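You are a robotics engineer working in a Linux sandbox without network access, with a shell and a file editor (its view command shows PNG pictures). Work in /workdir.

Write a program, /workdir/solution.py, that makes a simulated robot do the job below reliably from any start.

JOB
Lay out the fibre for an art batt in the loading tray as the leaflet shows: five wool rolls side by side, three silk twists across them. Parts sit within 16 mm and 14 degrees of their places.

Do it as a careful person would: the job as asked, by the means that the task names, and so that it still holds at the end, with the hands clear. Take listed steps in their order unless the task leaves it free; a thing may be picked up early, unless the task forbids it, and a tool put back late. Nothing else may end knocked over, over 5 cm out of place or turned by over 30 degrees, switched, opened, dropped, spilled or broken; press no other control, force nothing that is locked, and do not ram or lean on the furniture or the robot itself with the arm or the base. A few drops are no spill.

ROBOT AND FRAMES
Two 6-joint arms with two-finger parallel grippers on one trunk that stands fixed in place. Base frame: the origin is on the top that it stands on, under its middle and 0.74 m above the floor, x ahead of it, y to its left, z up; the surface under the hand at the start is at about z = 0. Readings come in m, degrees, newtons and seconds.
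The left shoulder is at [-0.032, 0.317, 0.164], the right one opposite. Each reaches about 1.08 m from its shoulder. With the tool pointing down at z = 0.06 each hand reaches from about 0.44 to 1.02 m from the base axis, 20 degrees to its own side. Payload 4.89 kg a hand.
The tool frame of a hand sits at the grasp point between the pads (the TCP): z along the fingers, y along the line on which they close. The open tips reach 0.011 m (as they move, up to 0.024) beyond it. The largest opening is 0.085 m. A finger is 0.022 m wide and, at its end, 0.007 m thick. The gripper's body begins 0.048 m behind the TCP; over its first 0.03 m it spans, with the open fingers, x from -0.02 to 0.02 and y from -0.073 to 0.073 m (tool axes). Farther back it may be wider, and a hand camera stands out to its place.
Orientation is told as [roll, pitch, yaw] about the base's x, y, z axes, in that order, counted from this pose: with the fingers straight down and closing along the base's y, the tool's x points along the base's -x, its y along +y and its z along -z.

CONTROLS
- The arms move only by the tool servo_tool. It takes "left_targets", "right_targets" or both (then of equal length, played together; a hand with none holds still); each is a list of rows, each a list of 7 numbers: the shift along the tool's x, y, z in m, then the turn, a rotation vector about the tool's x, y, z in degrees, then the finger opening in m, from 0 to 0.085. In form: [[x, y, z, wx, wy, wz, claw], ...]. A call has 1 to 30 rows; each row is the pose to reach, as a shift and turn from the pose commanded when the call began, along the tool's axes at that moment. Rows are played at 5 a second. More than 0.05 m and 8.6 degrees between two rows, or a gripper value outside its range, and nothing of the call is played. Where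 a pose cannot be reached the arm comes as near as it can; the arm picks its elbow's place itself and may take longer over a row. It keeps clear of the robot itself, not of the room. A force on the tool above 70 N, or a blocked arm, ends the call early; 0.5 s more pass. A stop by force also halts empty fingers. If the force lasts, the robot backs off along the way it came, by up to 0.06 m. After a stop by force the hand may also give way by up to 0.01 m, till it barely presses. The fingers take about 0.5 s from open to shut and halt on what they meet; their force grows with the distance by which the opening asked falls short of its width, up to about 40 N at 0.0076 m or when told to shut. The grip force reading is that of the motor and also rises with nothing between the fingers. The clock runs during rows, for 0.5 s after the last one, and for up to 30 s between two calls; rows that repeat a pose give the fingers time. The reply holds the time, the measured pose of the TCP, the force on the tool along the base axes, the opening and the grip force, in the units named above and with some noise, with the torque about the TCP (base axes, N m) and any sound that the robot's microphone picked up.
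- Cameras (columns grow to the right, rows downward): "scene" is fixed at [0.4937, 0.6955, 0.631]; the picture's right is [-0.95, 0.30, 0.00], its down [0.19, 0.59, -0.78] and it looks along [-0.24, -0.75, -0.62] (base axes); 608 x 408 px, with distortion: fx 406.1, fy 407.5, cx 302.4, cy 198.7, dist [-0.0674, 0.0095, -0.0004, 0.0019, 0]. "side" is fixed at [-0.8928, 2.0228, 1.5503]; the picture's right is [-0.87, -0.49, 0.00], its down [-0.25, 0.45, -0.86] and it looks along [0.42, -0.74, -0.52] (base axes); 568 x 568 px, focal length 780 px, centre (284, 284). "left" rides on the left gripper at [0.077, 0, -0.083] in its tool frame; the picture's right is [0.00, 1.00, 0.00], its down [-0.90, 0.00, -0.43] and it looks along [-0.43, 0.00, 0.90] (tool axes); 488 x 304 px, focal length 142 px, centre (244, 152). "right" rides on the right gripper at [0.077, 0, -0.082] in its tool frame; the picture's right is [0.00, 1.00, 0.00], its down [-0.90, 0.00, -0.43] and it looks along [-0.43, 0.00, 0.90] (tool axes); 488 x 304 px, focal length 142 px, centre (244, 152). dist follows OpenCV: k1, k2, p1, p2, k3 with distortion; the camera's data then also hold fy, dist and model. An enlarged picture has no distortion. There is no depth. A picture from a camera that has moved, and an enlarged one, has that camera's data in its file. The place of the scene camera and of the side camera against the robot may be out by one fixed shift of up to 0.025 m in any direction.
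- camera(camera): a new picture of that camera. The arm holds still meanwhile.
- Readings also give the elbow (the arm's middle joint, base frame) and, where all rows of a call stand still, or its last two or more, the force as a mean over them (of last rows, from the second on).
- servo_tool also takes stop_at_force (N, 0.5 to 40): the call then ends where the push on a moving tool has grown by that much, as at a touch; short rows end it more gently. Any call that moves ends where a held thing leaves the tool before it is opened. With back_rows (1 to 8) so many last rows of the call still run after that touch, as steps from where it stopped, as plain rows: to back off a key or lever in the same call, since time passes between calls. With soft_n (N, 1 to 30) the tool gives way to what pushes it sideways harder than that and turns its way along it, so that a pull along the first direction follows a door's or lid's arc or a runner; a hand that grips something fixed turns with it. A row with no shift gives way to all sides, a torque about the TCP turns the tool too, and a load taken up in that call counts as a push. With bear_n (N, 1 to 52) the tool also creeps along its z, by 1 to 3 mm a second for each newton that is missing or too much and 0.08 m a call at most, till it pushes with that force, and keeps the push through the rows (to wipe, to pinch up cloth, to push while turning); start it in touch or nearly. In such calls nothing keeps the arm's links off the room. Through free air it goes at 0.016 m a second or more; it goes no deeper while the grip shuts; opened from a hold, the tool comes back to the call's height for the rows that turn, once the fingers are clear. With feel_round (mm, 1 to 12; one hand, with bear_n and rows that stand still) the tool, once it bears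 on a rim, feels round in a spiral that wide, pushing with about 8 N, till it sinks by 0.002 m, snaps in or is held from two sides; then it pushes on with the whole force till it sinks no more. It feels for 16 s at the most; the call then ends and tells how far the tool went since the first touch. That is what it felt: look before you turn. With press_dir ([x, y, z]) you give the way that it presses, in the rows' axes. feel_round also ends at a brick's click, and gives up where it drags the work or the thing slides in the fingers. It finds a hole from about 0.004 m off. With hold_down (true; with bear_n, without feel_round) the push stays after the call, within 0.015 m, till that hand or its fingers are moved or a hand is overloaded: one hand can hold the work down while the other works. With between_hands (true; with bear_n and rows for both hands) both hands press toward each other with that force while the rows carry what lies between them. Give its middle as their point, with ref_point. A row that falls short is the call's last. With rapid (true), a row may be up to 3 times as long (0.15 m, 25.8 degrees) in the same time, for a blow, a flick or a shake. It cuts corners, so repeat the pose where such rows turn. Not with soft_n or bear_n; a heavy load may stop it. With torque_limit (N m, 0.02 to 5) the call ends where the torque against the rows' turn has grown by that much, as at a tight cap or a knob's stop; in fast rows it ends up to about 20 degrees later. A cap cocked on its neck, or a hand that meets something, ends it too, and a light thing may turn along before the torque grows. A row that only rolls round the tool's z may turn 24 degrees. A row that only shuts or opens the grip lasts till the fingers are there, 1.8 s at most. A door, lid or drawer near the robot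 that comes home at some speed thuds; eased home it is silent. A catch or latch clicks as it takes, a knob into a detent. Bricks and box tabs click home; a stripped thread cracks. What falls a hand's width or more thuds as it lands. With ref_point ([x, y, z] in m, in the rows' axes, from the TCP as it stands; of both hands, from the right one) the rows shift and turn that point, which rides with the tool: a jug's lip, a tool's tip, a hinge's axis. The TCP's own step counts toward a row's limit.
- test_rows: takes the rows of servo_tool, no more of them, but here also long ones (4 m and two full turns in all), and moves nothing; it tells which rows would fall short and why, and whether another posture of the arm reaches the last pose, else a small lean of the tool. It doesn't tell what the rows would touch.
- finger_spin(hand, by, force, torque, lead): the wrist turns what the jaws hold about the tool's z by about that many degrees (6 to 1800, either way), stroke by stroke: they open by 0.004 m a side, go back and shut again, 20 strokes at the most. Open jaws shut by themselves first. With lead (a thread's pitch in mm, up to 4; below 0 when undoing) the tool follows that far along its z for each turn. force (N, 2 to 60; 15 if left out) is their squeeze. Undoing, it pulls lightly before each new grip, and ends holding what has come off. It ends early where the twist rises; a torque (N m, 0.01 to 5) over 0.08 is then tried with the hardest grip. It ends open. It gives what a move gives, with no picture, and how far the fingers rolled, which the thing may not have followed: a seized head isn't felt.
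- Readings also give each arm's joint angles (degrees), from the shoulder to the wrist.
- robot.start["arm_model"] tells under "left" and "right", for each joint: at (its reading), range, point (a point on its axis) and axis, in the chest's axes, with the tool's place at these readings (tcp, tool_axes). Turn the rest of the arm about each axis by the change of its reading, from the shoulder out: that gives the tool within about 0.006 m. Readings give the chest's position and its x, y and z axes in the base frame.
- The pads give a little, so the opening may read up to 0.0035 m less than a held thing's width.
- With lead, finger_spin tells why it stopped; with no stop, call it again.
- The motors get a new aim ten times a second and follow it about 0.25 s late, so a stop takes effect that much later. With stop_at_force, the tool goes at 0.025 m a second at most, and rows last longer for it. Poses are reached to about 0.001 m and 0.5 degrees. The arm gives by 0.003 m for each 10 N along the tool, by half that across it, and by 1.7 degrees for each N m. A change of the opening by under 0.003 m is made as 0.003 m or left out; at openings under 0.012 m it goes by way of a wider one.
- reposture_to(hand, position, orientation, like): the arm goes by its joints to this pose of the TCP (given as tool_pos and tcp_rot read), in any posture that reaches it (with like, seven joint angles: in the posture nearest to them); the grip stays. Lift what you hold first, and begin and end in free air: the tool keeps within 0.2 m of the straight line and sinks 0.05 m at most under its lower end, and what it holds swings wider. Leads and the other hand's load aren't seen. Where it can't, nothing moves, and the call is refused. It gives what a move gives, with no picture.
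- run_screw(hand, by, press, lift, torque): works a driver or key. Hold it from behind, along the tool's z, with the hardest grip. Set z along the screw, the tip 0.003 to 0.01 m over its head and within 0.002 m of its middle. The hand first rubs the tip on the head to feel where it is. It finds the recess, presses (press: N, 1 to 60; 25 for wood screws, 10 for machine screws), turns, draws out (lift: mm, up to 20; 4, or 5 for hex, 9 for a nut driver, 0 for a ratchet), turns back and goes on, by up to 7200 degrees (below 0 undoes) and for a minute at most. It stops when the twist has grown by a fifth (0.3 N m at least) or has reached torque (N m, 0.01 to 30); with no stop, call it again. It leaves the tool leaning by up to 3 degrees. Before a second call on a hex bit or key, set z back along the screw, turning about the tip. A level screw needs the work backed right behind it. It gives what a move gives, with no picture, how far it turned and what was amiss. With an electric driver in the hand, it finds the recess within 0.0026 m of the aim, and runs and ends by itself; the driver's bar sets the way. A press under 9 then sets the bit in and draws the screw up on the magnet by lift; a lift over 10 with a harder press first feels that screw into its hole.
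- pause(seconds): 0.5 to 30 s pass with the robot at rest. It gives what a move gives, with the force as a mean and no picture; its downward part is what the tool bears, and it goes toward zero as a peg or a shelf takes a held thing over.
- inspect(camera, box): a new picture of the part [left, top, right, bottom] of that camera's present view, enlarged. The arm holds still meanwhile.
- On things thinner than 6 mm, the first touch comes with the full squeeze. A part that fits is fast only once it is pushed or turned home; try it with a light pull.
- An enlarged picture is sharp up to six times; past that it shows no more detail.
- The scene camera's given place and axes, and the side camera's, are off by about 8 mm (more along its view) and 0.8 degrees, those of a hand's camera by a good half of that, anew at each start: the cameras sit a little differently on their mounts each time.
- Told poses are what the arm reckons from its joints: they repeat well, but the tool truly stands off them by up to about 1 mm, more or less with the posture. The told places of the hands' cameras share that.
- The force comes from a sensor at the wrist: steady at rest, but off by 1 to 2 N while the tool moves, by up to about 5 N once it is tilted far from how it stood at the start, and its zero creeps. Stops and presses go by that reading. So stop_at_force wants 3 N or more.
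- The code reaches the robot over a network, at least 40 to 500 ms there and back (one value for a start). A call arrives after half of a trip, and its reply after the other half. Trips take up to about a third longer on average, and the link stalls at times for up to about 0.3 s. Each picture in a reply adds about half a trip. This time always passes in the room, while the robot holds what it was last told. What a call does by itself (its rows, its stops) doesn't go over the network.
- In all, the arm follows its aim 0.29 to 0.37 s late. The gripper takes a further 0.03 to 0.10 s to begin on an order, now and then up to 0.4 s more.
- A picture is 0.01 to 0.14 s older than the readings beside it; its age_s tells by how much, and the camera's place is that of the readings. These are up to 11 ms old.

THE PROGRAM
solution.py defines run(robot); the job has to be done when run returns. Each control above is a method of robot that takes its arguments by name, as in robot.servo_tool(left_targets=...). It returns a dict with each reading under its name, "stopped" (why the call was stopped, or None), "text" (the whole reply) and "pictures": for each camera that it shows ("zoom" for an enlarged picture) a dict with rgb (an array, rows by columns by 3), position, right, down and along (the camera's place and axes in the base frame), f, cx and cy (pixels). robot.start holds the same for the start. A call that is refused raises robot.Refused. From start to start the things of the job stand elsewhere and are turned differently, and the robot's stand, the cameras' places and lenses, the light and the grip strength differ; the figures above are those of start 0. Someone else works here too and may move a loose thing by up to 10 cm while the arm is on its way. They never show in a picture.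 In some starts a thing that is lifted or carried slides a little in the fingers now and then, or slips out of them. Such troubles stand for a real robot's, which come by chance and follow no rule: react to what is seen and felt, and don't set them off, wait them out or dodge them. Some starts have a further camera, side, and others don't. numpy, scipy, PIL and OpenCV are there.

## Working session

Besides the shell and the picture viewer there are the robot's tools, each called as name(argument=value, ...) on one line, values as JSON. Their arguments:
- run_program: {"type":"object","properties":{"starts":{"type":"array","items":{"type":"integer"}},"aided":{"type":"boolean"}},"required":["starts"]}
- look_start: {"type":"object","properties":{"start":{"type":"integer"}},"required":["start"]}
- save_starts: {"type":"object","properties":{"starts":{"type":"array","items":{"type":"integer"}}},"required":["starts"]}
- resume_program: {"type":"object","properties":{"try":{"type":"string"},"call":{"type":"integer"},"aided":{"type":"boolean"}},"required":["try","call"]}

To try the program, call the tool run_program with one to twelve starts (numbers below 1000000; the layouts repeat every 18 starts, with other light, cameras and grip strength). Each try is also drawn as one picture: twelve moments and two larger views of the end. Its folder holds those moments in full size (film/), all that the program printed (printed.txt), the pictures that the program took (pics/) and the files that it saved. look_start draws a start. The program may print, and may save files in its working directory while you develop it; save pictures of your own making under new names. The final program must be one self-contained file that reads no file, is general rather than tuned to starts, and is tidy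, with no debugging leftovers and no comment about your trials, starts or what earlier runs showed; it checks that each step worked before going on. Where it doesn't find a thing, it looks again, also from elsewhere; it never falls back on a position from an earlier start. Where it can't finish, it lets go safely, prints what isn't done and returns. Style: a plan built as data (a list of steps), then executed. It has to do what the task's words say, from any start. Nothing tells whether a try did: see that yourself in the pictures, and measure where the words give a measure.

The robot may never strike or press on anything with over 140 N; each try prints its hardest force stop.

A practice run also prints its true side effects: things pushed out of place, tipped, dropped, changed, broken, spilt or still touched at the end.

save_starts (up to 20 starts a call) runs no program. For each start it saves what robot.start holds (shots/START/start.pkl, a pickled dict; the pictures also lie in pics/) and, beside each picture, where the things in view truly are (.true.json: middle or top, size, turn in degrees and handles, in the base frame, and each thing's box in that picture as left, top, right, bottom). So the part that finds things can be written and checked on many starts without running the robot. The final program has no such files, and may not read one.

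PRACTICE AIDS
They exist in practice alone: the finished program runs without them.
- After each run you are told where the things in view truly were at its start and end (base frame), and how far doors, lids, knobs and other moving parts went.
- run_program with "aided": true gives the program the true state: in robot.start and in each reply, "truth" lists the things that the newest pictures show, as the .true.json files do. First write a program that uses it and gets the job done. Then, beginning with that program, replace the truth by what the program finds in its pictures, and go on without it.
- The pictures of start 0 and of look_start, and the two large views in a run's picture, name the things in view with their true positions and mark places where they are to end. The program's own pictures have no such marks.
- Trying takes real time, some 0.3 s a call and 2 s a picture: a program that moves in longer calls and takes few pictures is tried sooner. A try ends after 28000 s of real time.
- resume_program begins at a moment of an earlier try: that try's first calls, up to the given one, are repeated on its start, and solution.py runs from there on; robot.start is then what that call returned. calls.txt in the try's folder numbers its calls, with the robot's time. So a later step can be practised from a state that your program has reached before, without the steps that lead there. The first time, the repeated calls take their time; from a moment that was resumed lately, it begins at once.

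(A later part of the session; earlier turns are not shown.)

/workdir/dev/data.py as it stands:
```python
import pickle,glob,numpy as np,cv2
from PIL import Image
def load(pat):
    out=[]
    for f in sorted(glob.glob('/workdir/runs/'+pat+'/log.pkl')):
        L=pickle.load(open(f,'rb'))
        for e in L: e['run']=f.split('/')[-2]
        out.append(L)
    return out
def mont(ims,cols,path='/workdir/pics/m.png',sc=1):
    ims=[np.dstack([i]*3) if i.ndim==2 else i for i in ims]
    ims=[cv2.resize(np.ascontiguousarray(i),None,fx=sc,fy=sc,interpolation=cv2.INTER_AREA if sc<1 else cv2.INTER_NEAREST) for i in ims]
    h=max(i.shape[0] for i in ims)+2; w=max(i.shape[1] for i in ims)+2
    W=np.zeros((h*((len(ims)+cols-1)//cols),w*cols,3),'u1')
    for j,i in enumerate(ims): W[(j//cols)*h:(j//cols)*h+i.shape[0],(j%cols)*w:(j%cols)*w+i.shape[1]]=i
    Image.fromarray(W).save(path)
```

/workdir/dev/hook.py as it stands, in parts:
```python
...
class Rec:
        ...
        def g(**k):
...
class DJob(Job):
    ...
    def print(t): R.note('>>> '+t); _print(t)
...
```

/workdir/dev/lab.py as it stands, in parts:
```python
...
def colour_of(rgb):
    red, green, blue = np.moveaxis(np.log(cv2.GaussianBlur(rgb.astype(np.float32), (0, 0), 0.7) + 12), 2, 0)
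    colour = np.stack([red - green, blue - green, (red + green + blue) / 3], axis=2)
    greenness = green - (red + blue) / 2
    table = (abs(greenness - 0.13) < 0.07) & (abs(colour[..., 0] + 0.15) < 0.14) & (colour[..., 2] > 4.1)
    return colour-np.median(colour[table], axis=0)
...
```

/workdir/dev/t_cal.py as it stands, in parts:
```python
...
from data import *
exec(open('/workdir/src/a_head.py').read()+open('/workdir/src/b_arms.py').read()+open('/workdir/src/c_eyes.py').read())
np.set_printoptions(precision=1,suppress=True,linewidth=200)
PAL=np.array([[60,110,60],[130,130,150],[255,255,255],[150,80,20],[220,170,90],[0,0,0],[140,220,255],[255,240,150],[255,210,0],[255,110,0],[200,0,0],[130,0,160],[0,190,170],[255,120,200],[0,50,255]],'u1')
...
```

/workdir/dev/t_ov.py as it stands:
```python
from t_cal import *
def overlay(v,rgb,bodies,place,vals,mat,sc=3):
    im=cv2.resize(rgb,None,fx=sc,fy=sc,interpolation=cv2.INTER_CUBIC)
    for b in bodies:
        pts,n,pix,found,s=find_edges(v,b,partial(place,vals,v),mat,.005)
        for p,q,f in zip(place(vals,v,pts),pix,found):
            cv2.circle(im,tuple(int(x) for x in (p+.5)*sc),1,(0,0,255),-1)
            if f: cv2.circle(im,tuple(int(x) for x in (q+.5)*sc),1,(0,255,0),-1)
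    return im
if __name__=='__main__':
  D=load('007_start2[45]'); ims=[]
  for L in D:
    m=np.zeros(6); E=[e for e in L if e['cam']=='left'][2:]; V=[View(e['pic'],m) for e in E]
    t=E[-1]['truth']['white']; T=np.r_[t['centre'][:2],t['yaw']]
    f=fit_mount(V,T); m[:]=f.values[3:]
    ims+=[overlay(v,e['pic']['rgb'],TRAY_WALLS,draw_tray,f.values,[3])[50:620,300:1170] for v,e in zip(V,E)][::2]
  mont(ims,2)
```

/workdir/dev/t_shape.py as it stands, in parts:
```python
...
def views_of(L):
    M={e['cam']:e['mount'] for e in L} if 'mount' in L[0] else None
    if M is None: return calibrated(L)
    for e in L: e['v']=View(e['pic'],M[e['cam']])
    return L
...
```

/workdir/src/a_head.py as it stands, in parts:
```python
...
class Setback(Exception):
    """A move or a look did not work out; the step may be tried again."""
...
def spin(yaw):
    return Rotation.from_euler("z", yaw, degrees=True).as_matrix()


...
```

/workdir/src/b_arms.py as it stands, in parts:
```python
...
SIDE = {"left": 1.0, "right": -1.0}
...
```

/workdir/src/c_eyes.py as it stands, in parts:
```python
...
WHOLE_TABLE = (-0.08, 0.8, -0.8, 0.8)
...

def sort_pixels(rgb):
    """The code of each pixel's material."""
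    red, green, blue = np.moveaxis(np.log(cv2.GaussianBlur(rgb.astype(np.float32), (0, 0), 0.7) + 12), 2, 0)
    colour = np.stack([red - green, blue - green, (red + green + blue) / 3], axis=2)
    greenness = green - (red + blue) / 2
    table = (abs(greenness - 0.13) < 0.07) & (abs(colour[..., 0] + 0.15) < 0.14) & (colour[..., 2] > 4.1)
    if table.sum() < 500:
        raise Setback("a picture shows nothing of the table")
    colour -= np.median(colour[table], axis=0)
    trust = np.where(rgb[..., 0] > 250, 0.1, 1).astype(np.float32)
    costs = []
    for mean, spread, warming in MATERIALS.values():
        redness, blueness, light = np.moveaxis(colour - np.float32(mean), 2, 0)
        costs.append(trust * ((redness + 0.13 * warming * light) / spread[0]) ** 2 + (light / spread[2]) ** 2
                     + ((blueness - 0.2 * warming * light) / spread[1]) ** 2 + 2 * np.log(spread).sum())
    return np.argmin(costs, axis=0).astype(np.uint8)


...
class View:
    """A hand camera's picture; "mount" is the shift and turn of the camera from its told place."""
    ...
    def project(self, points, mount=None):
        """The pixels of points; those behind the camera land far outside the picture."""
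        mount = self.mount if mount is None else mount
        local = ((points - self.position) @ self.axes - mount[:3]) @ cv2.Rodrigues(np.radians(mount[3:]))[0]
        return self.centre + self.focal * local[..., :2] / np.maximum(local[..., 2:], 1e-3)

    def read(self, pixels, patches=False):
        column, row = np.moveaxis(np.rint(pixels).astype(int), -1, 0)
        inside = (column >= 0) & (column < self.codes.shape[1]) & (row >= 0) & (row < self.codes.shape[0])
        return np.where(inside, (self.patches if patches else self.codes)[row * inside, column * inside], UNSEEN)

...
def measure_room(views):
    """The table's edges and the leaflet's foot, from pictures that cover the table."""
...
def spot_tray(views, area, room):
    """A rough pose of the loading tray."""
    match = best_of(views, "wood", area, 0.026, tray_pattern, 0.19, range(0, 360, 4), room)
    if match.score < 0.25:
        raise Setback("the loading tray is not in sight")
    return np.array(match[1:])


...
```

run_program(starts=[42,43,44,45,46,47,48,49,50,51,52,53], aided=true)

```text
start 42: the program ran to its end; ended at 797 s after 586 calls; force stops 0; side effects: none; picture: runs/013_start42/film.png
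truly, at the start (base frame, m): white loading tray middle [0.299, -0.057, 0.017], turned -171.0 degrees; cream wool roll middle [0.382, 0.23, 0.019], turned -6.0 degrees; yellow wool roll middle [0.382, -0.245, 0.019], turned -3.0 degrees; orange wool roll middle [0.382, 0.38, 0.019], turned 0.0 degrees; red wool roll middle [0.397, -0.373, 0.019], turned 14.0 degrees; purple wool roll middle [0.264, 0.342, 0.019], turned 87.0 degrees; teal silk twist middle [0.252, -0.315, 0.014], turned -88.0 degrees; pink silk twist middle [0.033, 0.215, 0.008], turned -126.0 degrees; blue silk twist middle [0.037, -0.227, 0.008], turned 80.0 degrees; art batt leaflet middle [0.59, -0.005, 0.133], turned -90.0 degrees; second fibre tray middle [0.307, -0.315, 0.007], turned -90.0 degrees
truly, at the end (base frame, m): white loading tray middle [0.298, -0.058, 0.017], turned -171.0 degrees; cream wool roll middle [0.383, -0.053, 0.027], turned -82.0 degrees; yellow wool roll middle [0.344, -0.058, 0.027], turned -80.0 degrees; orange wool roll middle [0.301, -0.066, 0.027], turned -81.0 degrees; red wool roll middle [0.264, -0.072, 0.027], turned 100.0 degrees; purple wool roll middle [0.219, -0.079, 0.027], turned 100.0 degrees; teal silk twist middle [0.296, -0.026, 0.048], turned -171.0 degrees; pink silk twist middle [0.297, -0.067, 0.048], turned -171.0 degrees; blue silk twist middle [0.306, -0.104, 0.048], turned 9.0 degrees
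lay: the purple part cannot be made out
lay: the purple part cannot be made out
lay: the purple part cannot be made out
lay: the purple part cannot be made out
lay: the purple part cannot be made out
lay: the purple part cannot be made out
lay: the purple part cannot be made out
lay: the purple part cannot be made out
lay: the purple part cannot be made out
All eight parts lie in their places.

start 43: the program ran to its end; ended at 30 s after 42 calls; force stops 0; side effects: none; picture: runs/013_start43/film.png
truly, at the start (base frame, m): white loading tray middle [0.281, -0.038, 0.017], turned -15.0 degrees; cream wool roll middle [0.381, 0.177, 0.019], turned 172.0 degrees; yellow wool roll middle [0.403, -0.27, 0.019], turned 173.0 degrees; orange wool roll middle [0.432, 0.33, 0.019], turned 0.0 degrees; red wool roll middle [0.401, -0.412, 0.019], turned 112.0 degrees; purple wool roll middle [0.327, 0.255, 0.019], turned 6.0 degrees; teal silk twist middle [0.298, -0.364, 0.014], turned -90.0 degrees; pink silk twist middle [0.103, 0.184, 0.008], turned 105.0 degrees; blue silk twist middle [0.214, -0.384, 0.014], turned 74.0 degrees; art batt leaflet middle [0.642, -0.074, 0.133], turned -90.0 degrees; second fibre tray middle [0.353, -0.366, 0.007], turned -92.0 degrees
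truly, at the end (base frame, m): white loading tray middle [0.281, -0.038, 0.017], turned -15.0 degrees; cream wool roll middle [0.381, 0.177, 0.019], turned 172.0 degrees; yellow wool roll middle [0.403, -0.27, 0.019], turned 173.0 degrees; orange wool roll middle [0.432, 0.33, 0.019], turned 0.0 degrees; red wool roll middle [0.401, -0.412, 0.019], turned 112.0 degrees; purple wool roll middle [0.327, 0.255, 0.019], turned 6.0 degrees; teal silk twist middle [0.298, -0.364, 0.014], turned -90.0 degrees; pink silk twist middle [0.103, 0.184, 0.008], turned 105.0 degrees; blue silk twist middle [0.214, -0.384, 0.014], turned 74.0 degrees
survey: a picture shows nothing of the table
survey: a picture shows nothing of the table
survey: a picture shows nothing of the table
survey: a picture shows nothing of the table
survey: a picture shows nothing of the table
survey: a picture shows nothing of the table
survey: a picture shows nothing of the table
survey: a picture shows nothing of the table
survey: a picture shows nothing of the table
survey: a picture shows nothing of the table
Stopped at 'survey'. Not in place: cream, yellow, orange, red, purple, teal, pink, blue.

start 44: the program ran to its end; ended at 393 s after 302 calls; force stops 0; side effects: none; picture: runs/013_start44/film.png
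truly, at the start (base frame, m): white loading tray middle [0.387, -0.062, 0.017], turned -2.0 degrees; cream wool roll middle [0.432, 0.23, 0.019], turned -6.0 degrees; yellow wool roll middle [0.418, -0.281, 0.019], turned 180.0 degrees; orange wool roll middle [0.437, 0.41, 0.019], turned -176.0 degrees; red wool roll middle [0.414, -0.37, 0.019], turned 162.0 degrees; purple wool roll middle [0.327, 0.305, 0.019], turned 6.0 degrees; teal silk twist middle [0.3, -0.323, 0.014], turned -88.0 degrees; pink silk twist middle [0.222, 0.305, 0.014], turned -91.0 degrees; blue silk twist middle [0.235, -0.312, 0.014], turned -94.0 degrees; art batt leaflet middle [0.645, 0.017, 0.133], turned -90.0 degrees; second fibre tray middle [0.355, -0.323, 0.007], turned -90.0 degrees
truly, at the end (base frame, m): white loading tray middle [0.387, -0.062, 0.017], turned -2.0 degrees; cream wool roll middle [0.302, -0.052, 0.027], turned -91.0 degrees; yellow wool roll middle [0.344, -0.051, 0.027], turned -92.0 degrees; orange wool roll middle [0.385, -0.053, 0.027], turned -91.0 degrees; red wool roll middle [0.422, -0.055, 0.027], turned 88.0 degrees; purple wool roll middle [0.469, -0.058, 0.027], turned 88.0 degrees; teal silk twist middle [0.382, -0.093, 0.048], turned -2.0 degrees; pink silk twist middle [0.386, -0.053, 0.048], turned -2.0 degrees; blue silk twist middle [0.392, -0.013, 0.048], turned 178.0 degrees
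All eight parts lie in their places.

start 45: the program ran to its end; ended at 410 s after 342 calls; force stops 0; side effects: none; picture: runs/013_start45/film.png
truly, at the start (base frame, m): white loading tray middle [0.381, 0.048, 0.017], turned 90.0 degrees; cream wool roll middle [0.425, 0.269, 0.019], turned -4.0 degrees; yellow wool roll middle [0.414, -0.251, 0.019], turned -17.0 degrees; orange wool roll middle [0.419, 0.419, 0.019], turned 2.0 degrees; red wool roll middle [0.416, -0.365, 0.019], turned 121.0 degrees; purple wool roll middle [0.317, 0.34, 0.019], turned 8.0 degrees; teal silk twist middle [0.272, -0.288, 0.014], turned -102.0 degrees; pink silk twist middle [0.212, 0.335, 0.014], turned -89.0 degrees; blue silk twist middle [0.211, -0.263, 0.014], turned -108.0 degrees; second fibre tray middle [0.325, -0.301, 0.007], turned -104.0 degrees; art batt leaflet middle [0.639, -0.043, 0.133], turned -90.0 degrees
truly, at the end (base frame, m): white loading tray middle [0.381, 0.047, 0.017], turned 90.0 degrees; cream wool roll middle [0.373, -0.037, 0.027], turned 0.0 degrees; yellow wool roll middle [0.373, 0.003, 0.027], turned 0.0 degrees; orange wool roll middle [0.374, 0.043, 0.027], turned 0.0 degrees; red wool roll middle [0.373, 0.087, 0.027], turned 179.0 degrees; purple wool roll middle [0.373, 0.129, 0.027], turned 0.0 degrees; teal silk twist middle [0.412, 0.047, 0.048], turned -90.0 degrees; pink silk twist middle [0.373, 0.047, 0.048], turned -90.0 degrees; blue silk twist middle [0.334, 0.047, 0.048], turned -90.0 degrees
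All eight parts lie in their places.

start 46: the program ran to its end; ended at 330 s after 304 calls; force stops 0; side effects: none; picture: runs/013_start46/film.png
truly, at the start (base frame, m): white loading tray middle [0.285, -0.088, 0.017], turned -3.0 degrees; cream wool roll middle [0.432, 0.18, 0.019], turned -6.0 degrees; yellow wool roll middle [0.392, -0.288, 0.019], turned -3.0 degrees; orange wool roll middle [0.432, 0.33, 0.019], turned 0.0 degrees; red wool roll middle [0.371, -0.428, 0.019], turned 47.0 degrees; purple wool roll middle [0.327, 0.255, 0.019], turned 6.0 degrees; teal silk twist middle [0.262, -0.357, 0.014], turned -88.0 degrees; pink silk twist middle [0.11, 0.262, 0.008], turned 119.0 degrees; blue silk twist middle [0.193, -0.325, 0.014], turned 79.0 degrees; art batt leaflet middle [0.644, -0.033, 0.133], turned -89.0 degrees; second fibre tray middle [0.317, -0.357, 0.007], turned -90.0 degrees
truly, at the end (base frame, m): white loading tray middle [0.285, -0.088, 0.017], turned -3.0 degrees; cream wool roll middle [0.204, -0.075, 0.027], turned 87.0 degrees; yellow wool roll middle [0.239, -0.078, 0.027], turned 86.0 degrees; orange wool roll middle [0.283, -0.08, 0.027], turned 87.0 degrees; red wool roll middle [0.319, -0.083, 0.027], turned 87.0 degrees; purple wool roll middle [0.367, -0.085, 0.027], turned 86.0 degrees; teal silk twist middle [0.285, -0.12, 0.048], turned 176.0 degrees; pink silk twist middle [0.292, -0.08, 0.048], turned 177.0 degrees; blue silk twist middle [0.29, -0.039, 0.048], turned -3.0 degrees
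All eight parts lie in their places.

start 47: the program ran to its end; ended at 22 s after 18 calls; force stops 0; side effects: none; picture: runs/013_start47/film.png
truly, at the start (base frame, m): white loading tray middle [0.333, 0.105, 0.017], turned 148.0 degrees; cream wool roll middle [0.416, 0.373, 0.019], turned -10.0 degrees; yellow wool roll middle [0.395, -0.192, 0.019], turned 172.0 degrees; orange wool roll middle [0.425, 0.523, 0.019], turned -4.0 degrees; red wool roll middle [0.401, -0.305, 0.019], turned -123.0 degrees; purple wool roll middle [0.316, 0.455, 0.019], turned 2.0 degrees; teal silk twist middle [0.279, -0.258, 0.014], turned -88.0 degrees; pink silk twist middle [0.211, 0.461, 0.014], turned -95.0 degrees; blue silk twist middle [0.214, -0.248, 0.014], turned -94.0 degrees; second fibre tray middle [0.334, -0.258, 0.007], turned -90.0 degrees; art batt leaflet middle [0.64, 0.074, 0.133], turned -90.0 degrees
truly, at the end (base frame, m): white loading tray middle [0.333, 0.105, 0.017], turned 148.0 degrees; cream wool roll middle [0.416, 0.373, 0.019], turned -10.0 degrees; yellow wool roll middle [0.395, -0.192, 0.019], turned 172.0 degrees; orange wool roll middle [0.425, 0.523, 0.019], turned -4.0 degrees; red wool roll middle [0.401, -0.305, 0.019], turned -123.0 degrees; purple wool roll middle [0.316, 0.455, 0.019], turned 2.0 degrees; teal silk twist middle [0.279, -0.258, 0.014], turned -88.0 degrees; pink silk twist middle [0.211, 0.461, 0.014], turned -95.0 degrees; blue silk twist middle [0.214, -0.248, 0.014], turned -94.0 degrees
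calibrate: the right hand has no room to look
calibrate: the right hand has no room to look
calibrate: the right hand has no room to look
calibrate: the right hand has no room to look
calibrate: the right hand has no room to look
calibrate: the right hand has no room to look
calibrate: the right hand has no room to look
calibrate: the right hand has no room to look
calibrate: the right hand has no room to look
calibrate: the right hand has no room to look
Stopped at 'calibrate right'. Not in place: cream, yellow, orange, red, purple, teal, pink, blue.

start 48: the program ran to its end; ended at 461 s after 306 calls; force stops 0; side effects: none; picture: runs/013_start48/film.png
truly, at the start (base frame, m): white loading tray middle [0.356, 0.044, 0.017], turned -44.0 degrees; cream wool roll middle [0.383, 0.272, 0.019], turned -9.0 degrees; yellow wool roll middle [0.409, -0.205, 0.019], turned -5.0 degrees; orange wool roll middle [0.418, 0.447, 0.019], turned 2.0 degrees; red wool roll middle [0.351, -0.321, 0.019], turned 117.0 degrees; purple wool roll middle [0.316, 0.368, 0.019], turned 8.0 degrees; teal silk twist middle [0.277, -0.271, 0.014], turned -90.0 degrees; pink silk twist middle [0.211, 0.364, 0.014], turned -89.0 degrees; blue silk twist middle [0.212, -0.26, 0.014], turned -96.0 degrees; second fibre tray middle [0.332, -0.273, 0.007], turned -92.0 degrees; first fibre tray middle [0.345, 0.369, 0.007], turned -88.0 degrees
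truly, at the end (base frame, m): white loading tray middle [0.357, 0.044, 0.017], turned -44.0 degrees; cream wool roll middle [0.301, 0.109, 0.027], turned 46.0 degrees; yellow wool roll middle [0.333, 0.08, 0.027], turned -134.0 degrees; orange wool roll middle [0.361, 0.052, 0.027], turned 46.0 degrees; red wool roll middle [0.387, 0.026, 0.027], turned 47.0 degrees; purple wool roll middle [0.422, -0.007, 0.027], turned 46.0 degrees; teal silk twist middle [0.333, 0.023, 0.048], turned -44.0 degrees; pink silk twist middle [0.362, 0.049, 0.048], turned -44.0 degrees; blue silk twist middle [0.388, 0.081, 0.048], turned -44.0 degrees
All eight parts lie in their places.

start 49: the program ran to its end; ended at 356 s after 302 calls; force stops 0; side effects: none; picture: runs/013_start49/film.png
truly, at the start (base frame, m): white loading tray middle [0.395, 0.067, 0.017], turned -99.0 degrees; cream wool roll middle [0.435, 0.321, 0.019], turned 108.0 degrees; yellow wool roll middle [0.432, -0.195, 0.019], turned -3.0 degrees; orange wool roll middle [0.423, 0.432, 0.019], turned -5.0 degrees; red wool roll middle [0.44, -0.322, 0.019], turned 39.0 degrees; purple wool roll middle [0.312, 0.366, 0.019], turned 1.0 degrees; teal silk twist middle [0.302, -0.265, 0.014], turned -88.0 degrees; pink silk twist middle [0.208, 0.374, 0.014], turned -96.0 degrees; blue silk twist middle [0.101, -0.254, 0.008], turned 122.0 degrees; art batt leaflet middle [0.644, 0.05, 0.133], turned -91.0 degrees; second fibre tray middle [0.357, -0.265, 0.007], turned -90.0 degrees
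truly, at the end (base frame, m): white loading tray middle [0.396, 0.068, 0.017], turned -98.0 degrees; cream wool roll middle [0.416, 0.15, 0.027], turned -9.0 degrees; yellow wool roll middle [0.411, 0.11, 0.027], turned -9.0 degrees; orange wool roll middle [0.405, 0.069, 0.027], turned 171.0 degrees; red wool roll middle [0.4, 0.031, 0.027], turned -7.0 degrees; purple wool roll middle [0.392, -0.013, 0.027], turned -8.0 degrees; teal silk twist middle [0.365, 0.073, 0.048], turned -99.0 degrees; pink silk twist middle [0.405, 0.069, 0.048], turned -97.0 degrees; blue silk twist middle [0.445, 0.061, 0.048], turned 81.0 degrees
truly, parts that move: brown carton left wall turns from 90 (shut) to 0 (open) degrees: 2 at the start, 2 to 2 on the way, 2 at the end
All eight parts lie in their places.

start 50: the program ran to its end; ended at 352 s after 298 calls; force stops 0; side effects: none; picture: runs/013_start50/film.png
truly, at the start (base frame, m): white loading tray middle [0.273, -0.069, 0.017], turned 148.0 degrees; cream wool roll middle [0.422, 0.177, 0.019], turned -7.0 degrees; yellow wool roll middle [0.401, -0.304, 0.019], turned 15.0 degrees; orange wool roll middle [0.425, 0.327, 0.019], turned -1.0 degrees; red wool roll middle [0.44, -0.428, 0.02], turned -97.0 degrees; purple wool roll middle [0.318, 0.254, 0.019], turned 5.0 degrees; teal silk twist middle [0.259, -0.376, 0.014], turned -86.0 degrees; pink silk twist middle [0.05, 0.253, 0.008], turned 64.0 degrees; blue silk twist middle [0.194, -0.368, 0.014], turned -92.0 degrees; second fibre tray middle [0.314, -0.374, 0.007], turned -88.0 degrees; art batt leaflet middle [0.608, -0.116, 0.133], turned -92.0 degrees
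truly, at the end (base frame, m): white loading tray middle [0.272, -0.069, 0.017], turned 148.0 degrees; cream wool roll middle [0.341, -0.121, 0.027], turned 58.0 degrees; yellow wool roll middle [0.306, -0.099, 0.027], turned 57.0 degrees; orange wool roll middle [0.272, -0.077, 0.027], turned 58.0 degrees; red wool roll middle [0.238, -0.055, 0.027], turned -123.0 degrees; purple wool roll middle [0.199, -0.032, 0.027], turned 58.0 degrees; teal silk twist middle [0.29, -0.042, 0.048], turned 147.0 degrees; pink silk twist middle [0.272, -0.076, 0.048], turned 147.0 degrees; blue silk twist middle [0.248, -0.109, 0.048], turned -32.0 degrees
All eight parts lie in their places.

start 51: the program ran to its end; ended at 413 s after 300 calls; force stops 0; side effects: none; picture: runs/013_start51/film.png
truly, at the start (base frame, m): white loading tray middle [0.295, 0.063, 0.017], turned 25.0 degrees; cream wool roll middle [0.473, 0.341, 0.019], turned 74.0 degrees; yellow wool roll middle [0.464, -0.203, 0.02], turned 68.0 degrees; orange wool roll middle [0.439, 0.461, 0.019], turned -164.0 degrees; red wool roll middle [0.447, -0.334, 0.019], turned 13.0 degrees; purple wool roll middle [0.318, 0.361, 0.019], turned 9.0 degrees; teal silk twist middle [0.302, -0.265, 0.014], turned -88.0 degrees; pink silk twist middle [0.213, 0.356, 0.014], turned -88.0 degrees; blue silk twist middle [0.096, -0.231, 0.008], turned 102.0 degrees; second fibre tray middle [0.357, -0.265, 0.007], turned -90.0 degrees; art batt leaflet middle [0.64, 0.045, 0.133], turned -90.0 degrees
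truly, at the end (base frame, m): white loading tray middle [0.294, 0.063, 0.017], turned 25.0 degrees; cream wool roll middle [0.209, 0.033, 0.027], turned 115.0 degrees; yellow wool roll middle [0.25, 0.051, 0.027], turned 114.0 degrees; orange wool roll middle [0.288, 0.069, 0.027], turned 115.0 degrees; red wool roll middle [0.321, 0.085, 0.027], turned -64.0 degrees; purple wool roll middle [0.365, 0.106, 0.027], turned -65.0 degrees; teal silk twist middle [0.309, 0.035, 0.048], turned -155.0 degrees; pink silk twist middle [0.29, 0.071, 0.048], turned -155.0 degrees; blue silk twist middle [0.274, 0.107, 0.048], turned 25.0 degrees
All eight parts lie in their places.

start 52: the program ran to its end; ended at 325 s after 296 calls; force stops 0; side effects: none; picture: runs/013_start52/film.png
truly, at the start (base frame, m): white loading tray middle [0.329, 0.041, 0.017], turned 55.0 degrees; cream wool roll middle [0.432, 0.28, 0.019], turned -6.0 degrees; yellow wool roll middle [0.344, -0.205, 0.019], turned 32.0 degrees; orange wool roll middle [0.432, 0.43, 0.019], turned 0.0 degrees; red wool roll middle [0.423, -0.337, 0.019], turned 49.0 degrees; purple wool roll middle [0.354, 0.347, 0.019], turned -178.0 degrees; teal silk twist middle [0.265, -0.303, 0.014], turned -76.0 degrees; pink silk twist middle [0.054, 0.271, 0.008], turned -120.0 degrees; blue silk twist middle [0.197, -0.341, 0.014], turned 93.0 degrees; art batt leaflet middle [0.641, 0.034, 0.133], turned -90.0 degrees; second fibre tray middle [0.319, -0.292, 0.007], turned -78.0 degrees
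truly, at the end (base frame, m): white loading tray middle [0.33, 0.042, 0.017], turned 55.0 degrees; cream wool roll middle [0.273, -0.025, 0.027], turned -35.0 degrees; yellow wool roll middle [0.299, 0.011, 0.027], turned -35.0 degrees; orange wool roll middle [0.322, 0.045, 0.027], turned -35.0 degrees; red wool roll middle [0.343, 0.072, 0.027], turned -34.0 degrees; purple wool roll middle [0.37, 0.114, 0.027], turned 146.0 degrees; teal silk twist middle [0.356, 0.024, 0.048], turned -125.0 degrees; pink silk twist middle [0.328, 0.053, 0.048], turned -126.0 degrees; blue silk twist middle [0.29, 0.069, 0.048], turned 55.0 degrees
truly, parts that move: brown carton front bottom flap turns from 90 (shut) to 0 (open) degrees: 0 at the start, 0 to 0 on the way, 0 at the end; brown carton left bottom flap turns from 90 (shut) to 0 (open) degrees: 0 at the start, 0 to 0 on the way, 0 at the end
All eight parts lie in their places.

start 53: the program ran to its end; ended at 353 s after 300 calls; force stops 0; side effects: none; picture: runs/013_start53/film.png
truly, at the start (base frame, m): white loading tray middle [0.38, 0.086, 0.017], turned -96.0 degrees; cream wool roll middle [0.427, 0.371, 0.019], turned 1.0 degrees; yellow wool roll middle [0.413, -0.167, 0.02], turned 170.0 degrees; orange wool roll middle [0.409, 0.52, 0.019], turned 7.0 degrees; red wool roll middle [0.41, -0.237, 0.019], turned 179.0 degrees; purple wool roll middle [0.314, 0.433, 0.019], turned 13.0 degrees; teal silk twist middle [0.262, -0.246, 0.014], turned -85.0 degrees; pink silk twist middle [0.209, 0.421, 0.014], turned -84.0 degrees; blue silk twist middle [0.197, -0.239, 0.014], turned -91.0 degrees; second fibre tray middle [0.317, -0.243, 0.007], turned -87.0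 degrees
truly, at the end (base frame, m): white loading tray middle [0.38, 0.084, 0.017], turned -96.0 degrees; cream wool roll middle [0.398, 0.168, 0.027], turned -7.0 degrees; yellow wool roll middle [0.393, 0.126, 0.027], turned 174.0 degrees; orange wool roll middle [0.389, 0.085, 0.027], turned -7.0 degrees; red wool roll middle [0.386, 0.05, 0.027], turned 173.0 degrees; purple wool roll middle [0.379, 0.002, 0.027], turned -6.0 degrees; teal silk twist middle [0.35, 0.089, 0.048], turned -97.0 degrees; pink silk twist middle [0.388, 0.089, 0.048], turned -96.0 degrees; blue silk twist middle [0.429, 0.08, 0.048], turned -96.0 degrees
All eight parts lie in their places.
```

```bash
cd /workdir/dev && grep -n "purple" ../runs/013_start42/notes.txt | cut -c1-170 | head -14; cat > t_x.py <<'E'
from lab import *
from t_shape import views_of
np.set_printoptions(precision=3,suppress=True)
L=load('013_start43')[0]; ims=[e['pic']['rgb'] for e in L[:4]]
for e in L[:4]: print(e['cam'],e['pic']['rgb'][:150].reshape(-1,3).mean(0))
L=load('013_start47')[0]; views_of(L); ims+=[e['pic']['rgb'] for e in L[:4]]+[PAL[e['v'].codes] for e in L[:4]]
room=measure_room([e['v'] for e in L[:4]]); print(room, spot_tray([e['v'] for e in L[:4]],WHOLE_TABLE,room))
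L=load('013_start42')[0]; views_of(L); ims+=[e['pic']['rgb'] for e in L[34:36]]+[PAL[e['v'].codes] for e in L[34:36]]
mont(ims,4)
E
python t_x.py
```

```text
29:[194 p42 t246] >>> lay: the purple part cannot be made out
30:[226 p50 t295] >>> lay: the purple part cannot be made out
31:[258 p58 t342] >>> lay: the purple part cannot be made out
32:[290 p66 t389] >>> lay: the purple part cannot be made out
33:[322 p74 t436] >>> lay: the purple part cannot be made out
34:[354 p82 t483] >>> lay: the purple part cannot be made out
35:[386 p90 t530] >>> lay: the purple part cannot be made out
36:[418 p98 t577] >>> lay: the purple part cannot be made out
37:[450 p106 t623] >>> lay: the purple part cannot be made out
38:[458 p108 t636] grasp purple right at [0.263 0.342 0.019] c3.0 yaw87 roll0 pitch-0 off0 gaps[43 43] err(-0.3 0.8 -0.0|0.0 sl0.0/0)
40:[467 p109 t647]   held purple w0.0340 [-0.7  0.4 20.  -0.1  2.4]  err(-0.0 -0.3 -1.0|-0.2 sl2.3/1)
41:[470 p110 t652]   held purple w0.0340 [-0.6  0.5 20.1  0.   3.2]  err(-0.2 0.4 -0.7|0.6 sl0.5/3)
left [141.011 129.437 106.46 ]
left [109.475 105.584  90.307]
right [149.88  135.775 114.346]
right [151.613 137.418 115.915]
Room(left=np.float64(0.6640000000000013), right=np.float64(-0.5319999999999998), back=np.float64(0.7420000000000008), leaflet_x=np.float64(-0.05199999999999998), leaflet_y=np.float64(0.21600000000000086)) [  0.336   0.116 148.   ]
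```

View /workdir/pics/m.png

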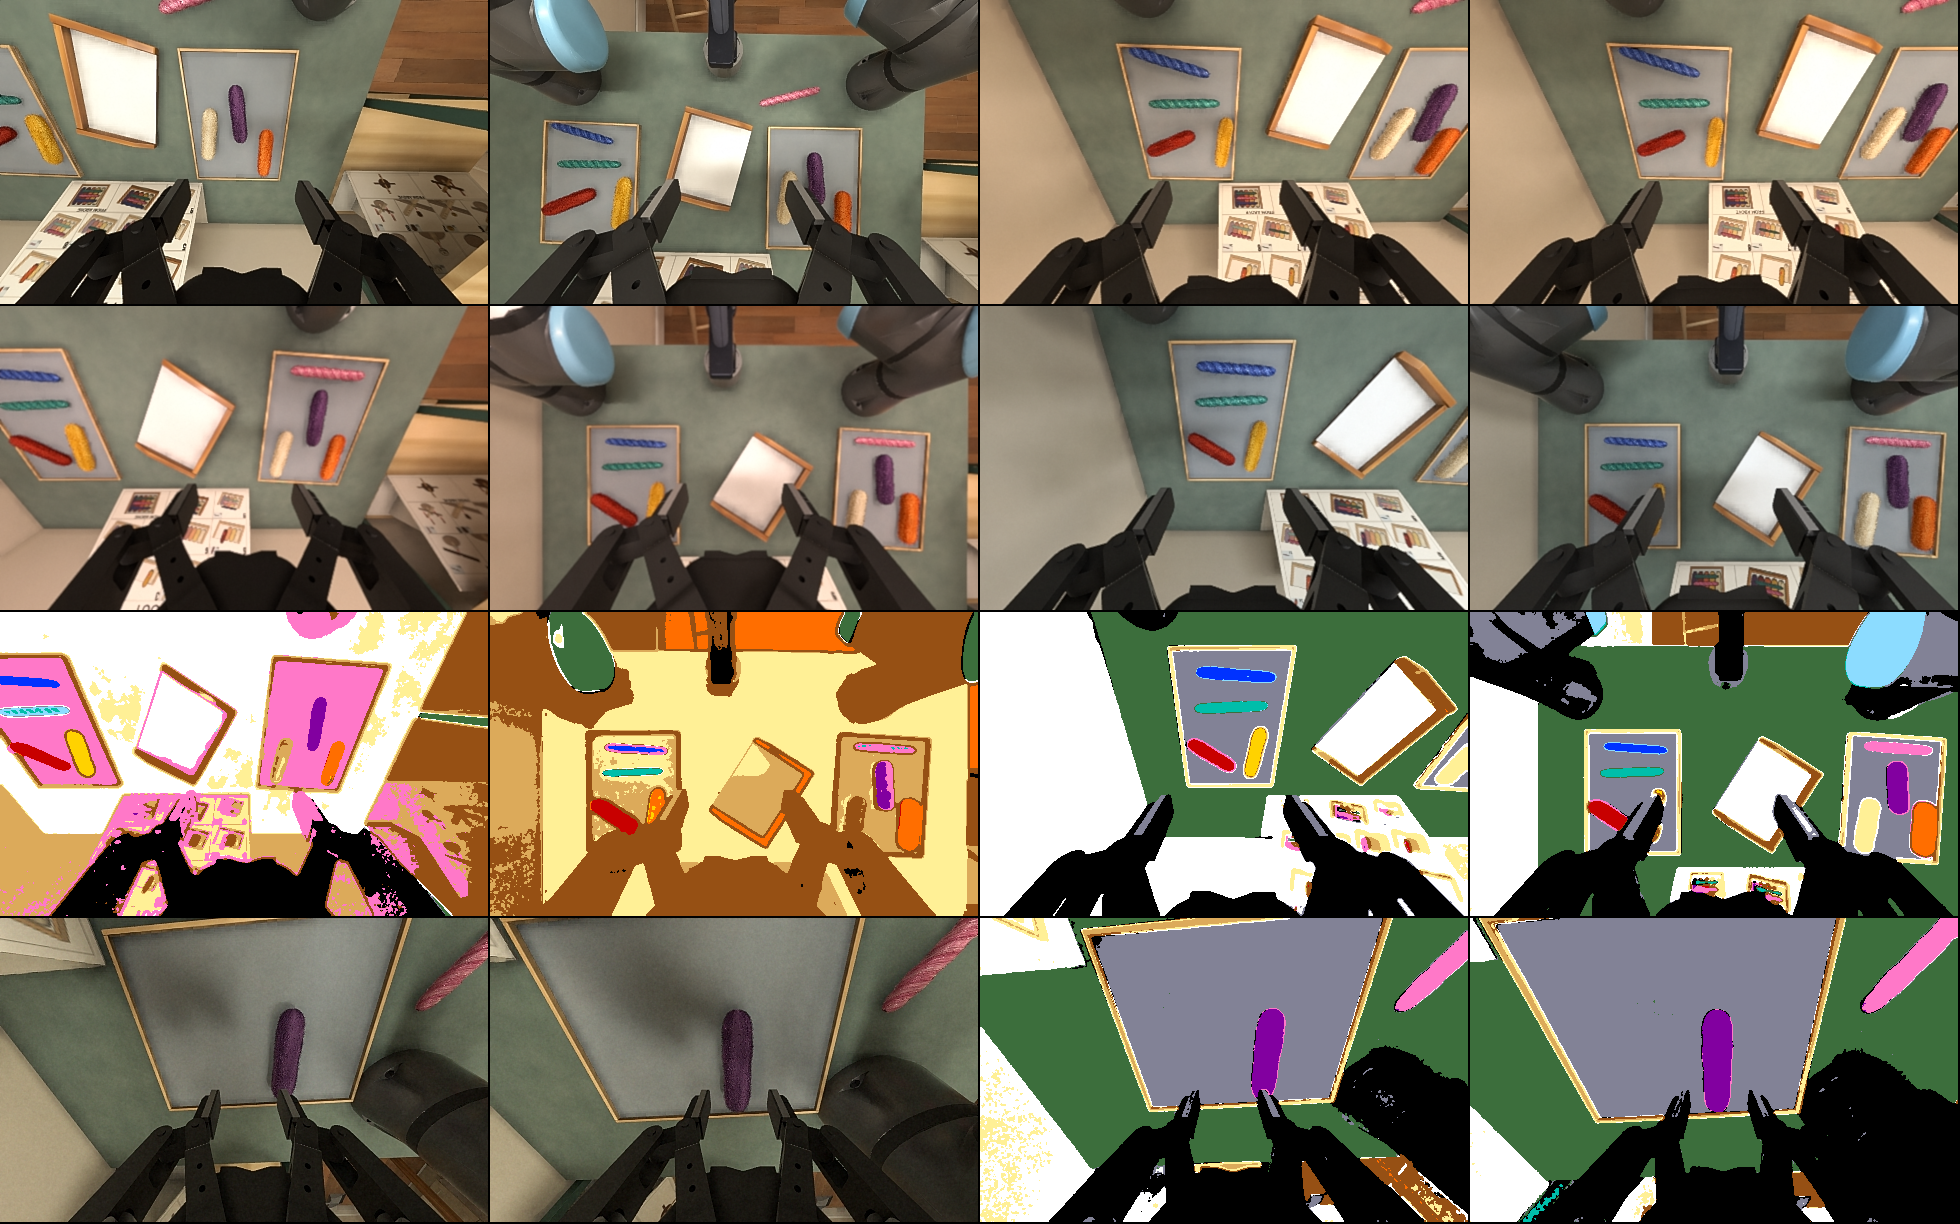

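```bash
cd /workdir/dev && cat > t_wb.py <<'E'
from lab import *
np.set_printoptions(precision=2,suppress=True)
def logc(rgb):
    red, green, blue = np.moveaxis(np.log(cv2.GaussianBlur(rgb.astype(np.float32), (0, 0), 0.7) + 12), 2, 0)
    return np.stack([red - green, blue - green, (red + green + blue) / 3], axis=2)
def true_table(e,C):
    P=e['pic']; v=View.__new__(View); v.position=np.array(P['position']); v.axes=np.array([P[k] for k in('right','down','along')]).T; v.focal=P['f']; v.centre=np.array([P['cx'],P['cy']])-.5; v.mount=np.zeros(6)
    x,y=np.meshgrid(np.arange(0.0,.56,.01),np.arange(-.5,.52,.01)); Q=np.c_[x.ravel(),y.ravel(),0*x.ravel()]
    T=e['T']; ok=np.ones(len(Q),bool)
    for k,t in T.items():
        l=(Q-t['centre'])@spin(t['yaw']); ok&=~((abs(l[:,0])<t['size'][0]/2+.03)&(abs(l[:,1])<t['size'][1]/2+.03))
    if 'first' not in T: ok&=~((Q[:,1]>T['white']['centre'][1]+.1)&(Q[:,0]>.12))
    for c in ((0,0),(.06,.42),(.06,-.42)): ok&=np.hypot(*(Q[:,:2]-c).T)>.12
    px=np.rint(v.project(Q[ok])).astype(int); g=(px[:,0]>=0)&(px[:,0]<488)&(px[:,1]>=0)&(px[:,1]<170)
    return np.median(C[px[g,1],px[g,0]],0) if g.sum()>25 else np.full(3,np.nan)
if __name__=='__main__':
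    R=[]
    for L in load('007_*')+load('010_*')+load('013_*'):
        T={}
        for e in L[::-1]: T.update(e['truth'])
        for h in SIDE:
            t=[]
            for e in L:
                if e['cam']==h: e['T']={**T,**e['truth']}; t.append(true_table(e,logc(e['pic']['rgb'])))
            t=np.array(t); t=np.c_[t,-(t[:,0]+t[:,1])/2]; R.append(np.nanmedian(t,0))
            if abs(R[-1][3]-.12)>.035 or abs(R[-1][0]+.12)>.08: print(L[0]['run'][-2:],h[0],np.nanmedian(t,0),np.nanpercentile(t,5,axis=0),np.nanpercentile(t,95,axis=0))
    R=np.array(R); print(R.mean(0),R.std(0),R.min(0),R.max(0))
E
python t_wb.py
```

```text
19 l [-0.09 -0.08  4.83  0.08] [-0.09 -0.09  4.78  0.08] [-0.08 -0.08  4.95  0.09]
23 r [-0.05 -0.12  4.88  0.08] [-0.05 -0.12  4.85  0.08] [-0.04 -0.12  4.91  0.08]
36 l [-0.04 -0.17  4.72  0.1 ] [-0.04 -0.18  4.63  0.1 ] [-0.02 -0.17  4.8   0.11]Traceback (most recent call last):
  File "/workdir/dev/t_wb.py", line 24, in <module>
    if e['cam']==h: e['T']={**T,**e['truth']}; t.append(true_table(e,logc(e['pic']['rgb'])))
                                                        ~~~~~~~~~~^^^^^^^^^^^^^^^^^^^^^^^^^
  File "/workdir/dev/t_wb.py", line 11, in true_table
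    l=(Q-t['centre'])@spin(t['yaw']); ok&=~((abs(l[:,0])<t['size'][0]/2+.03)&(abs(l[:,1])<t['size'][1]/2+.03))
                           ~^^^^^^^
KeyError: 'yaw'
```

```bash
cd /workdir/dev && sed -i "s/    for k,t in T.items():/    for k,t in T.items():\n        if 'yaw' not in t or 'size' not in t: continue/" t_wb.py && python t_wb.py; python - <<'E'
from data import *
for L in load('013_*')+load('010_*'):
    T={}
    for e in L: T.update(e['truth'])
    print(L[0]['run'][-2:],[(t['name'],t.get('centre',t.get('top'))) for k,t in T.items() if k not in 'white cream yellow orange red purple teal pink blue art first second'.split()])
E
```

```text
19 l [-0.09 -0.08  4.83  0.08] [-0.09 -0.09  4.78  0.08] [-0.08 -0.08  4.95  0.09]
23 r [-0.05 -0.12  4.88  0.08] [-0.05 -0.12  4.85  0.08] [-0.04 -0.12  4.91  0.08]
36 l [-0.04 -0.17  4.72  0.1 ] [-0.04 -0.18  4.63  0.1 ] [-0.02 -0.17  4.8   0.11]
40 l [-0.01 -0.19  4.86  0.1 ] [-0.01 -0.2   4.76  0.1 ] [ 0.   -0.18  4.95  0.1 ]
43 r [ 0.01 -0.18  4.94  0.09] [ 0.01 -0.18  4.9   0.09] [ 0.01 -0.18  4.98  0.09]
46 l [-0.06 -0.1   4.82  0.08] [-0.06 -0.1   4.75  0.08] [-0.05 -0.09  4.91  0.08]
46 r [-0.08 -0.07  4.85  0.08] [-0.08 -0.08  4.79  0.07] [-0.07 -0.07  4.95  0.08]
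47 l [ 0.03 -0.14  4.89  0.06] [ 0.02 -0.14  4.86  0.06] [ 0.03 -0.14  4.91  0.06]
50 l [-0.03 -0.16  4.78  0.1 ] [-0.04 -0.17  4.6   0.1 ] [-0.03 -0.16  4.86  0.1 ]
51 l [-0.08 -0.09  4.95  0.08] [-0.08 -0.1   4.87  0.08] [-0.07 -0.09  5.04  0.09]
[-0.07 -0.13  4.83  0.1 ] [0.03 0.03 0.08 0.01] [-0.17 -0.19  4.55  0.06] [ 0.03 -0.04  4.97  0.13]
42 []
43 []
44 []
45 []
46 []
47 []
48 []
49 [('brown carton left wall', [0.457, 0.52, -0.177])]
50 []
51 []
52 [('brown carton left bottom flap', [0.369, 0.52, -0.177])]
53 []
36 []
37 []
38 [('brown carton left wall', [0.457, 0.52, -0.177]), ('carder frame', [0.67, 0.435, -0.132])]
39 []
40 []
41 []
```

```bash
cd /workdir && cat > dev/ed.py <<'E'
def edit(p,*pairs):
    s=open(p).read()
    for a,b in pairs:
        assert s.count(a)==1,(p,a,s.count(a))
        s=s.replace(a,b)
    open(p,'w').write(s)
E
python - <<'E'
import sys; sys.path.insert(0,'dev')
from ed import edit
edit('src/c_eyes.py',
('''def sort_pixels(rgb):''','''def table_colour(colour):
    """The table's colour in a picture: the greenest of the dull tints that much of the picture has."""
    lit = colour[abs(colour[..., 2] - 4.75) < 0.6]
    bins = np.arange(-0.32, 0.16, 0.01)
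    counts = cv2.GaussianBlur(np.histogram2d(lit[:, 0], lit[:, 1], (bins, bins))[0], (0, 0), 1.2)
    peaks = np.argwhere((counts == cv2.dilate(counts, np.ones((5, 5)))) & (counts > 120))
    if not len(peaks):
        raise Setback("a picture shows nothing of the table")
    tint = bins[min(peaks, key=sum)] + 0.005
    return np.median(lit[np.linalg.norm(lit[:, :2] - tint, axis=1) < 0.035], axis=0)


def sort_pixels(rgb):'''),
('''    greenness = green - (red + blue) / 2
    table = (abs(greenness - 0.13) < 0.07) & (abs(colour[..., 0] + 0.15) < 0.14) & (colour[..., 2] > 4.1)
    if table.sum() < 500:
        raise Setback("a picture shows nothing of the table")
    colour -= np.median(colour[table], axis=0)
''','''    colour -= table_colour(colour)
'''))
E
cd dev; cat > t_wb2.py <<'E'
from t_wb import *
from lab import colour_of
pk=[];other=[];dif=[]
for L in load('007_*')+load('010_*')+load('013_*'):
    for h in SIDE:
        t=[]
        for i,e in enumerate(L):
            if e['cam']!=h: continue
            C=logc(e['pic']['rgb'])
            try: c=table_colour(C)
            except Setback: c=np.full(3,np.nan)
            t.append((i,*c))
            lit=C[abs(C[...,2]-4.75)<.6]; bins=np.arange(-.32,.16,.01)
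            n=cv2.GaussianBlur(np.histogram2d(lit[:,0],lit[:,1],(bins,bins))[0],(0,0),1.2)
            P=np.argwhere((n==cv2.dilate(n,np.ones((5,5))))&(n>3)); 
            if np.isfinite(c[0]):
                d=bins[P]+.005-c[:2]; me=np.linalg.norm(d,axis=1)<.03; pk.append(n[tuple(P[me].T)].max()); g=(d.sum(1)<0)&~me; other.append(n[tuple(P[g].T)].max() if g.any() else 0)
                try: dif.append(c-(C-colour_of(e['pic']['rgb']))[0,0])
                except Exception: pass
        t=np.array(t)
        if not len(t): continue
        m=np.nanmedian(t[:,1:],0)
        for r in t:
            if not (abs(r[1:]-m)<[.025,.025,.3]).all(): print(L[0]['run'][-2:],h,r,m)
print('table peak',np.percentile(pk,[0,1,5,50]),'greener peak',np.percentile(other,[50,95,99,100]),'vs old',np.nanpercentile(dif,[2,50,98],axis=0))
E
python t_wb2.py 2>&1 | grep -v Warn | tail -20
```

```text
47 right [ 2.   -0.1  -0.09  4.82] [-0.19  0.01  4.78]
47 right [ 3.   -0.29  0.11  4.73] [-0.19  0.01  4.78]
49 left [ 1.   -0.28  0.06  5.06] [-0.08 -0.15  4.87]
50 left [ 1.   -0.24  0.05  4.98] [-0.03 -0.16  4.76]
50 left [ 7.   -0.24  0.05  4.94] [-0.03 -0.16  4.76]
50 right [ 3.   -0.28  0.07  4.83] [-0.09 -0.12  4.85]
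51 left [ 1.   -0.27  0.11  5.15] [-0.07 -0.09  4.96]
51 left [ 7.   -0.28  0.11  5.07] [-0.07 -0.09  4.96]
51 left [26.   -0.29  0.1   5.03] [-0.07 -0.09  4.96]
51 left [38.   -0.29  0.1   5.12] [-0.07 -0.09  4.96]
51 right [ 5.   -0.31  0.11  4.84] [-0.13 -0.07  4.84]
51 right [40.   -0.3   0.09  4.78] [-0.13 -0.07  4.84]
52 left [ 1.   -0.29  0.08  5.06] [-0.08 -0.13  4.86]
52 left [ 7.   -0.3   0.08  4.89] [-0.08 -0.13  4.86]
52 left [51.   -0.28  0.08  4.85] [-0.08 -0.13  4.86]
53 left [ 1.   -0.27  0.1   4.93] [-0.06 -0.11  4.75]
53 right [ 3.   -0.28  0.09  4.66] [-0.08 -0.1   4.69]
table peak [ 120.93  142.94  250.62 2713.24] greener peak [   0.     56.68 2854.91 3277.55] vs old [[-0.21 -0.   -0.02]
 [-0.    0.    0.01]
 [ 0.01  0.21  0.17]]
```

```bash
cd /workdir && python - <<'E'
import sys; sys.path.insert(0,'dev')
from ed import edit
edit('src/c_eyes.py',
('''    bins = np.arange(-0.32, 0.16, 0.01)
    counts = cv2.GaussianBlur(np.histogram2d(lit[:, 0], lit[:, 1], (bins, bins))[0], (0, 0), 1.2)
    peaks = np.argwhere((counts == cv2.dilate(counts, np.ones((5, 5)))) & (counts > 120))
''','''    bins = np.arange(-0.25, 0.14, 0.01), np.arange(-0.3, 0.045, 0.01)
    counts = cv2.GaussianBlur(np.histogram2d(lit[:, 0], lit[:, 1], bins)[0], (0, 0), 1.2)
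    peaks = np.argwhere((counts == cv2.dilate(counts, np.ones((5, 5)))) & (counts > 50))
'''),
('''    tint = bins[min(peaks, key=sum)] + 0.005
''','''    red, blue = peaks[np.argmin(peaks @ [1, 1.25])]
    tint = np.array([bins[0][red], bins[1][blue]]) + 0.005
'''))
edit('dev/t_wb2.py',
("bins=np.arange(-.32,.16,.01)","bins=np.arange(-0.25, 0.14, 0.01), np.arange(-0.3, 0.045, 0.01)"),("(bins,bins)","bins"),
("d=bins[P]+.005-c[:2]","d=P*.01+[-.245,-.295]-c[:2]"),("(d.sum(1)<0)","(d@[1,1.25]<0)"))
E
cd dev; python t_wb2.py 2>&1 | grep -v Warn | tail -20
```

```text
21 left [ 0.   -0.23 -0.18  4.18] [-0.07 -0.13  4.7 ]
23 left [ 0.   -0.21 -0.18  4.32] [-0.07 -0.12  4.89]
29 left [ 0.    0.13 -0.3   5.08] [-0.11 -0.1   4.88]
37 right [ 3.    0.1  -0.29  4.95] [-0.16 -0.05  4.78]
38 left [47.    0.13 -0.29  5.12] [-0.04 -0.17  4.85]
38 left [48.    0.13 -0.29  5.04] [-0.04 -0.17  4.85]
39 left [ 0.    0.13 -0.3   5.2 ] [-0.1  -0.11  4.83]
39 left [46.   -0.24 -0.16  4.46] [-0.1  -0.11  4.83]
39 left [47.   -0.24 -0.16  4.36] [-0.1  -0.11  4.83]
44 left [15.   -0.24  0.    4.68] [-0.06 -0.14  4.93]
49 left [47.    0.09 -0.29  5.27] [-0.08 -0.15  4.86]
49 left [48.    0.09 -0.3   5.25] [-0.08 -0.15  4.86]
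51 left [34.   -0.24 -0.16  4.23] [-0.07 -0.09  4.93]
52 left [40.   -0.24 -0.01  4.61] [-0.08 -0.13  4.85]
table peak [  50.21  111.94 1683.87 2765.49] greener peak [   0.     21.53   43.61 3207.59] vs old [[-0.   -0.01 -0.02]
 [-0.    0.    0.  ]
 [ 0.01  0.    0.05]]
```

```bash
cd /workdir && sed -i 's/(counts > 50))/(counts > 250))/; s/np.arange(-0.25, 0.14, 0.01), np.arange(-0.3, 0.045, 0.01)/np.arange(-0.25, 0.125, 0.01), np.arange(-0.28, 0.035, 0.01)/' src/c_eyes.py && sed -i 's/np.arange(-0.25, 0.14, 0.01), np.arange(-0.3, 0.045, 0.01)/np.arange(-0.25, 0.125, 0.01), np.arange(-0.28, 0.035, 0.01)/; s/-.245,-.295/-.245,-.275/; s/\[0,1,5,50\]/[0,.2,1,5,50]/' dev/t_wb2.py && cd dev && python t_wb2.py 2>&1 | grep -v Warn | tail -20
```

```text
table peak [ 888.24 1122.87 1344.95 1718.45 2780.59] greener peak [ 0.   22.52 49.6  74.89] vs old [[-0.   -0.   -0.02]
 [-0.    0.    0.  ]
 [ 0.01  0.    0.04]]
```

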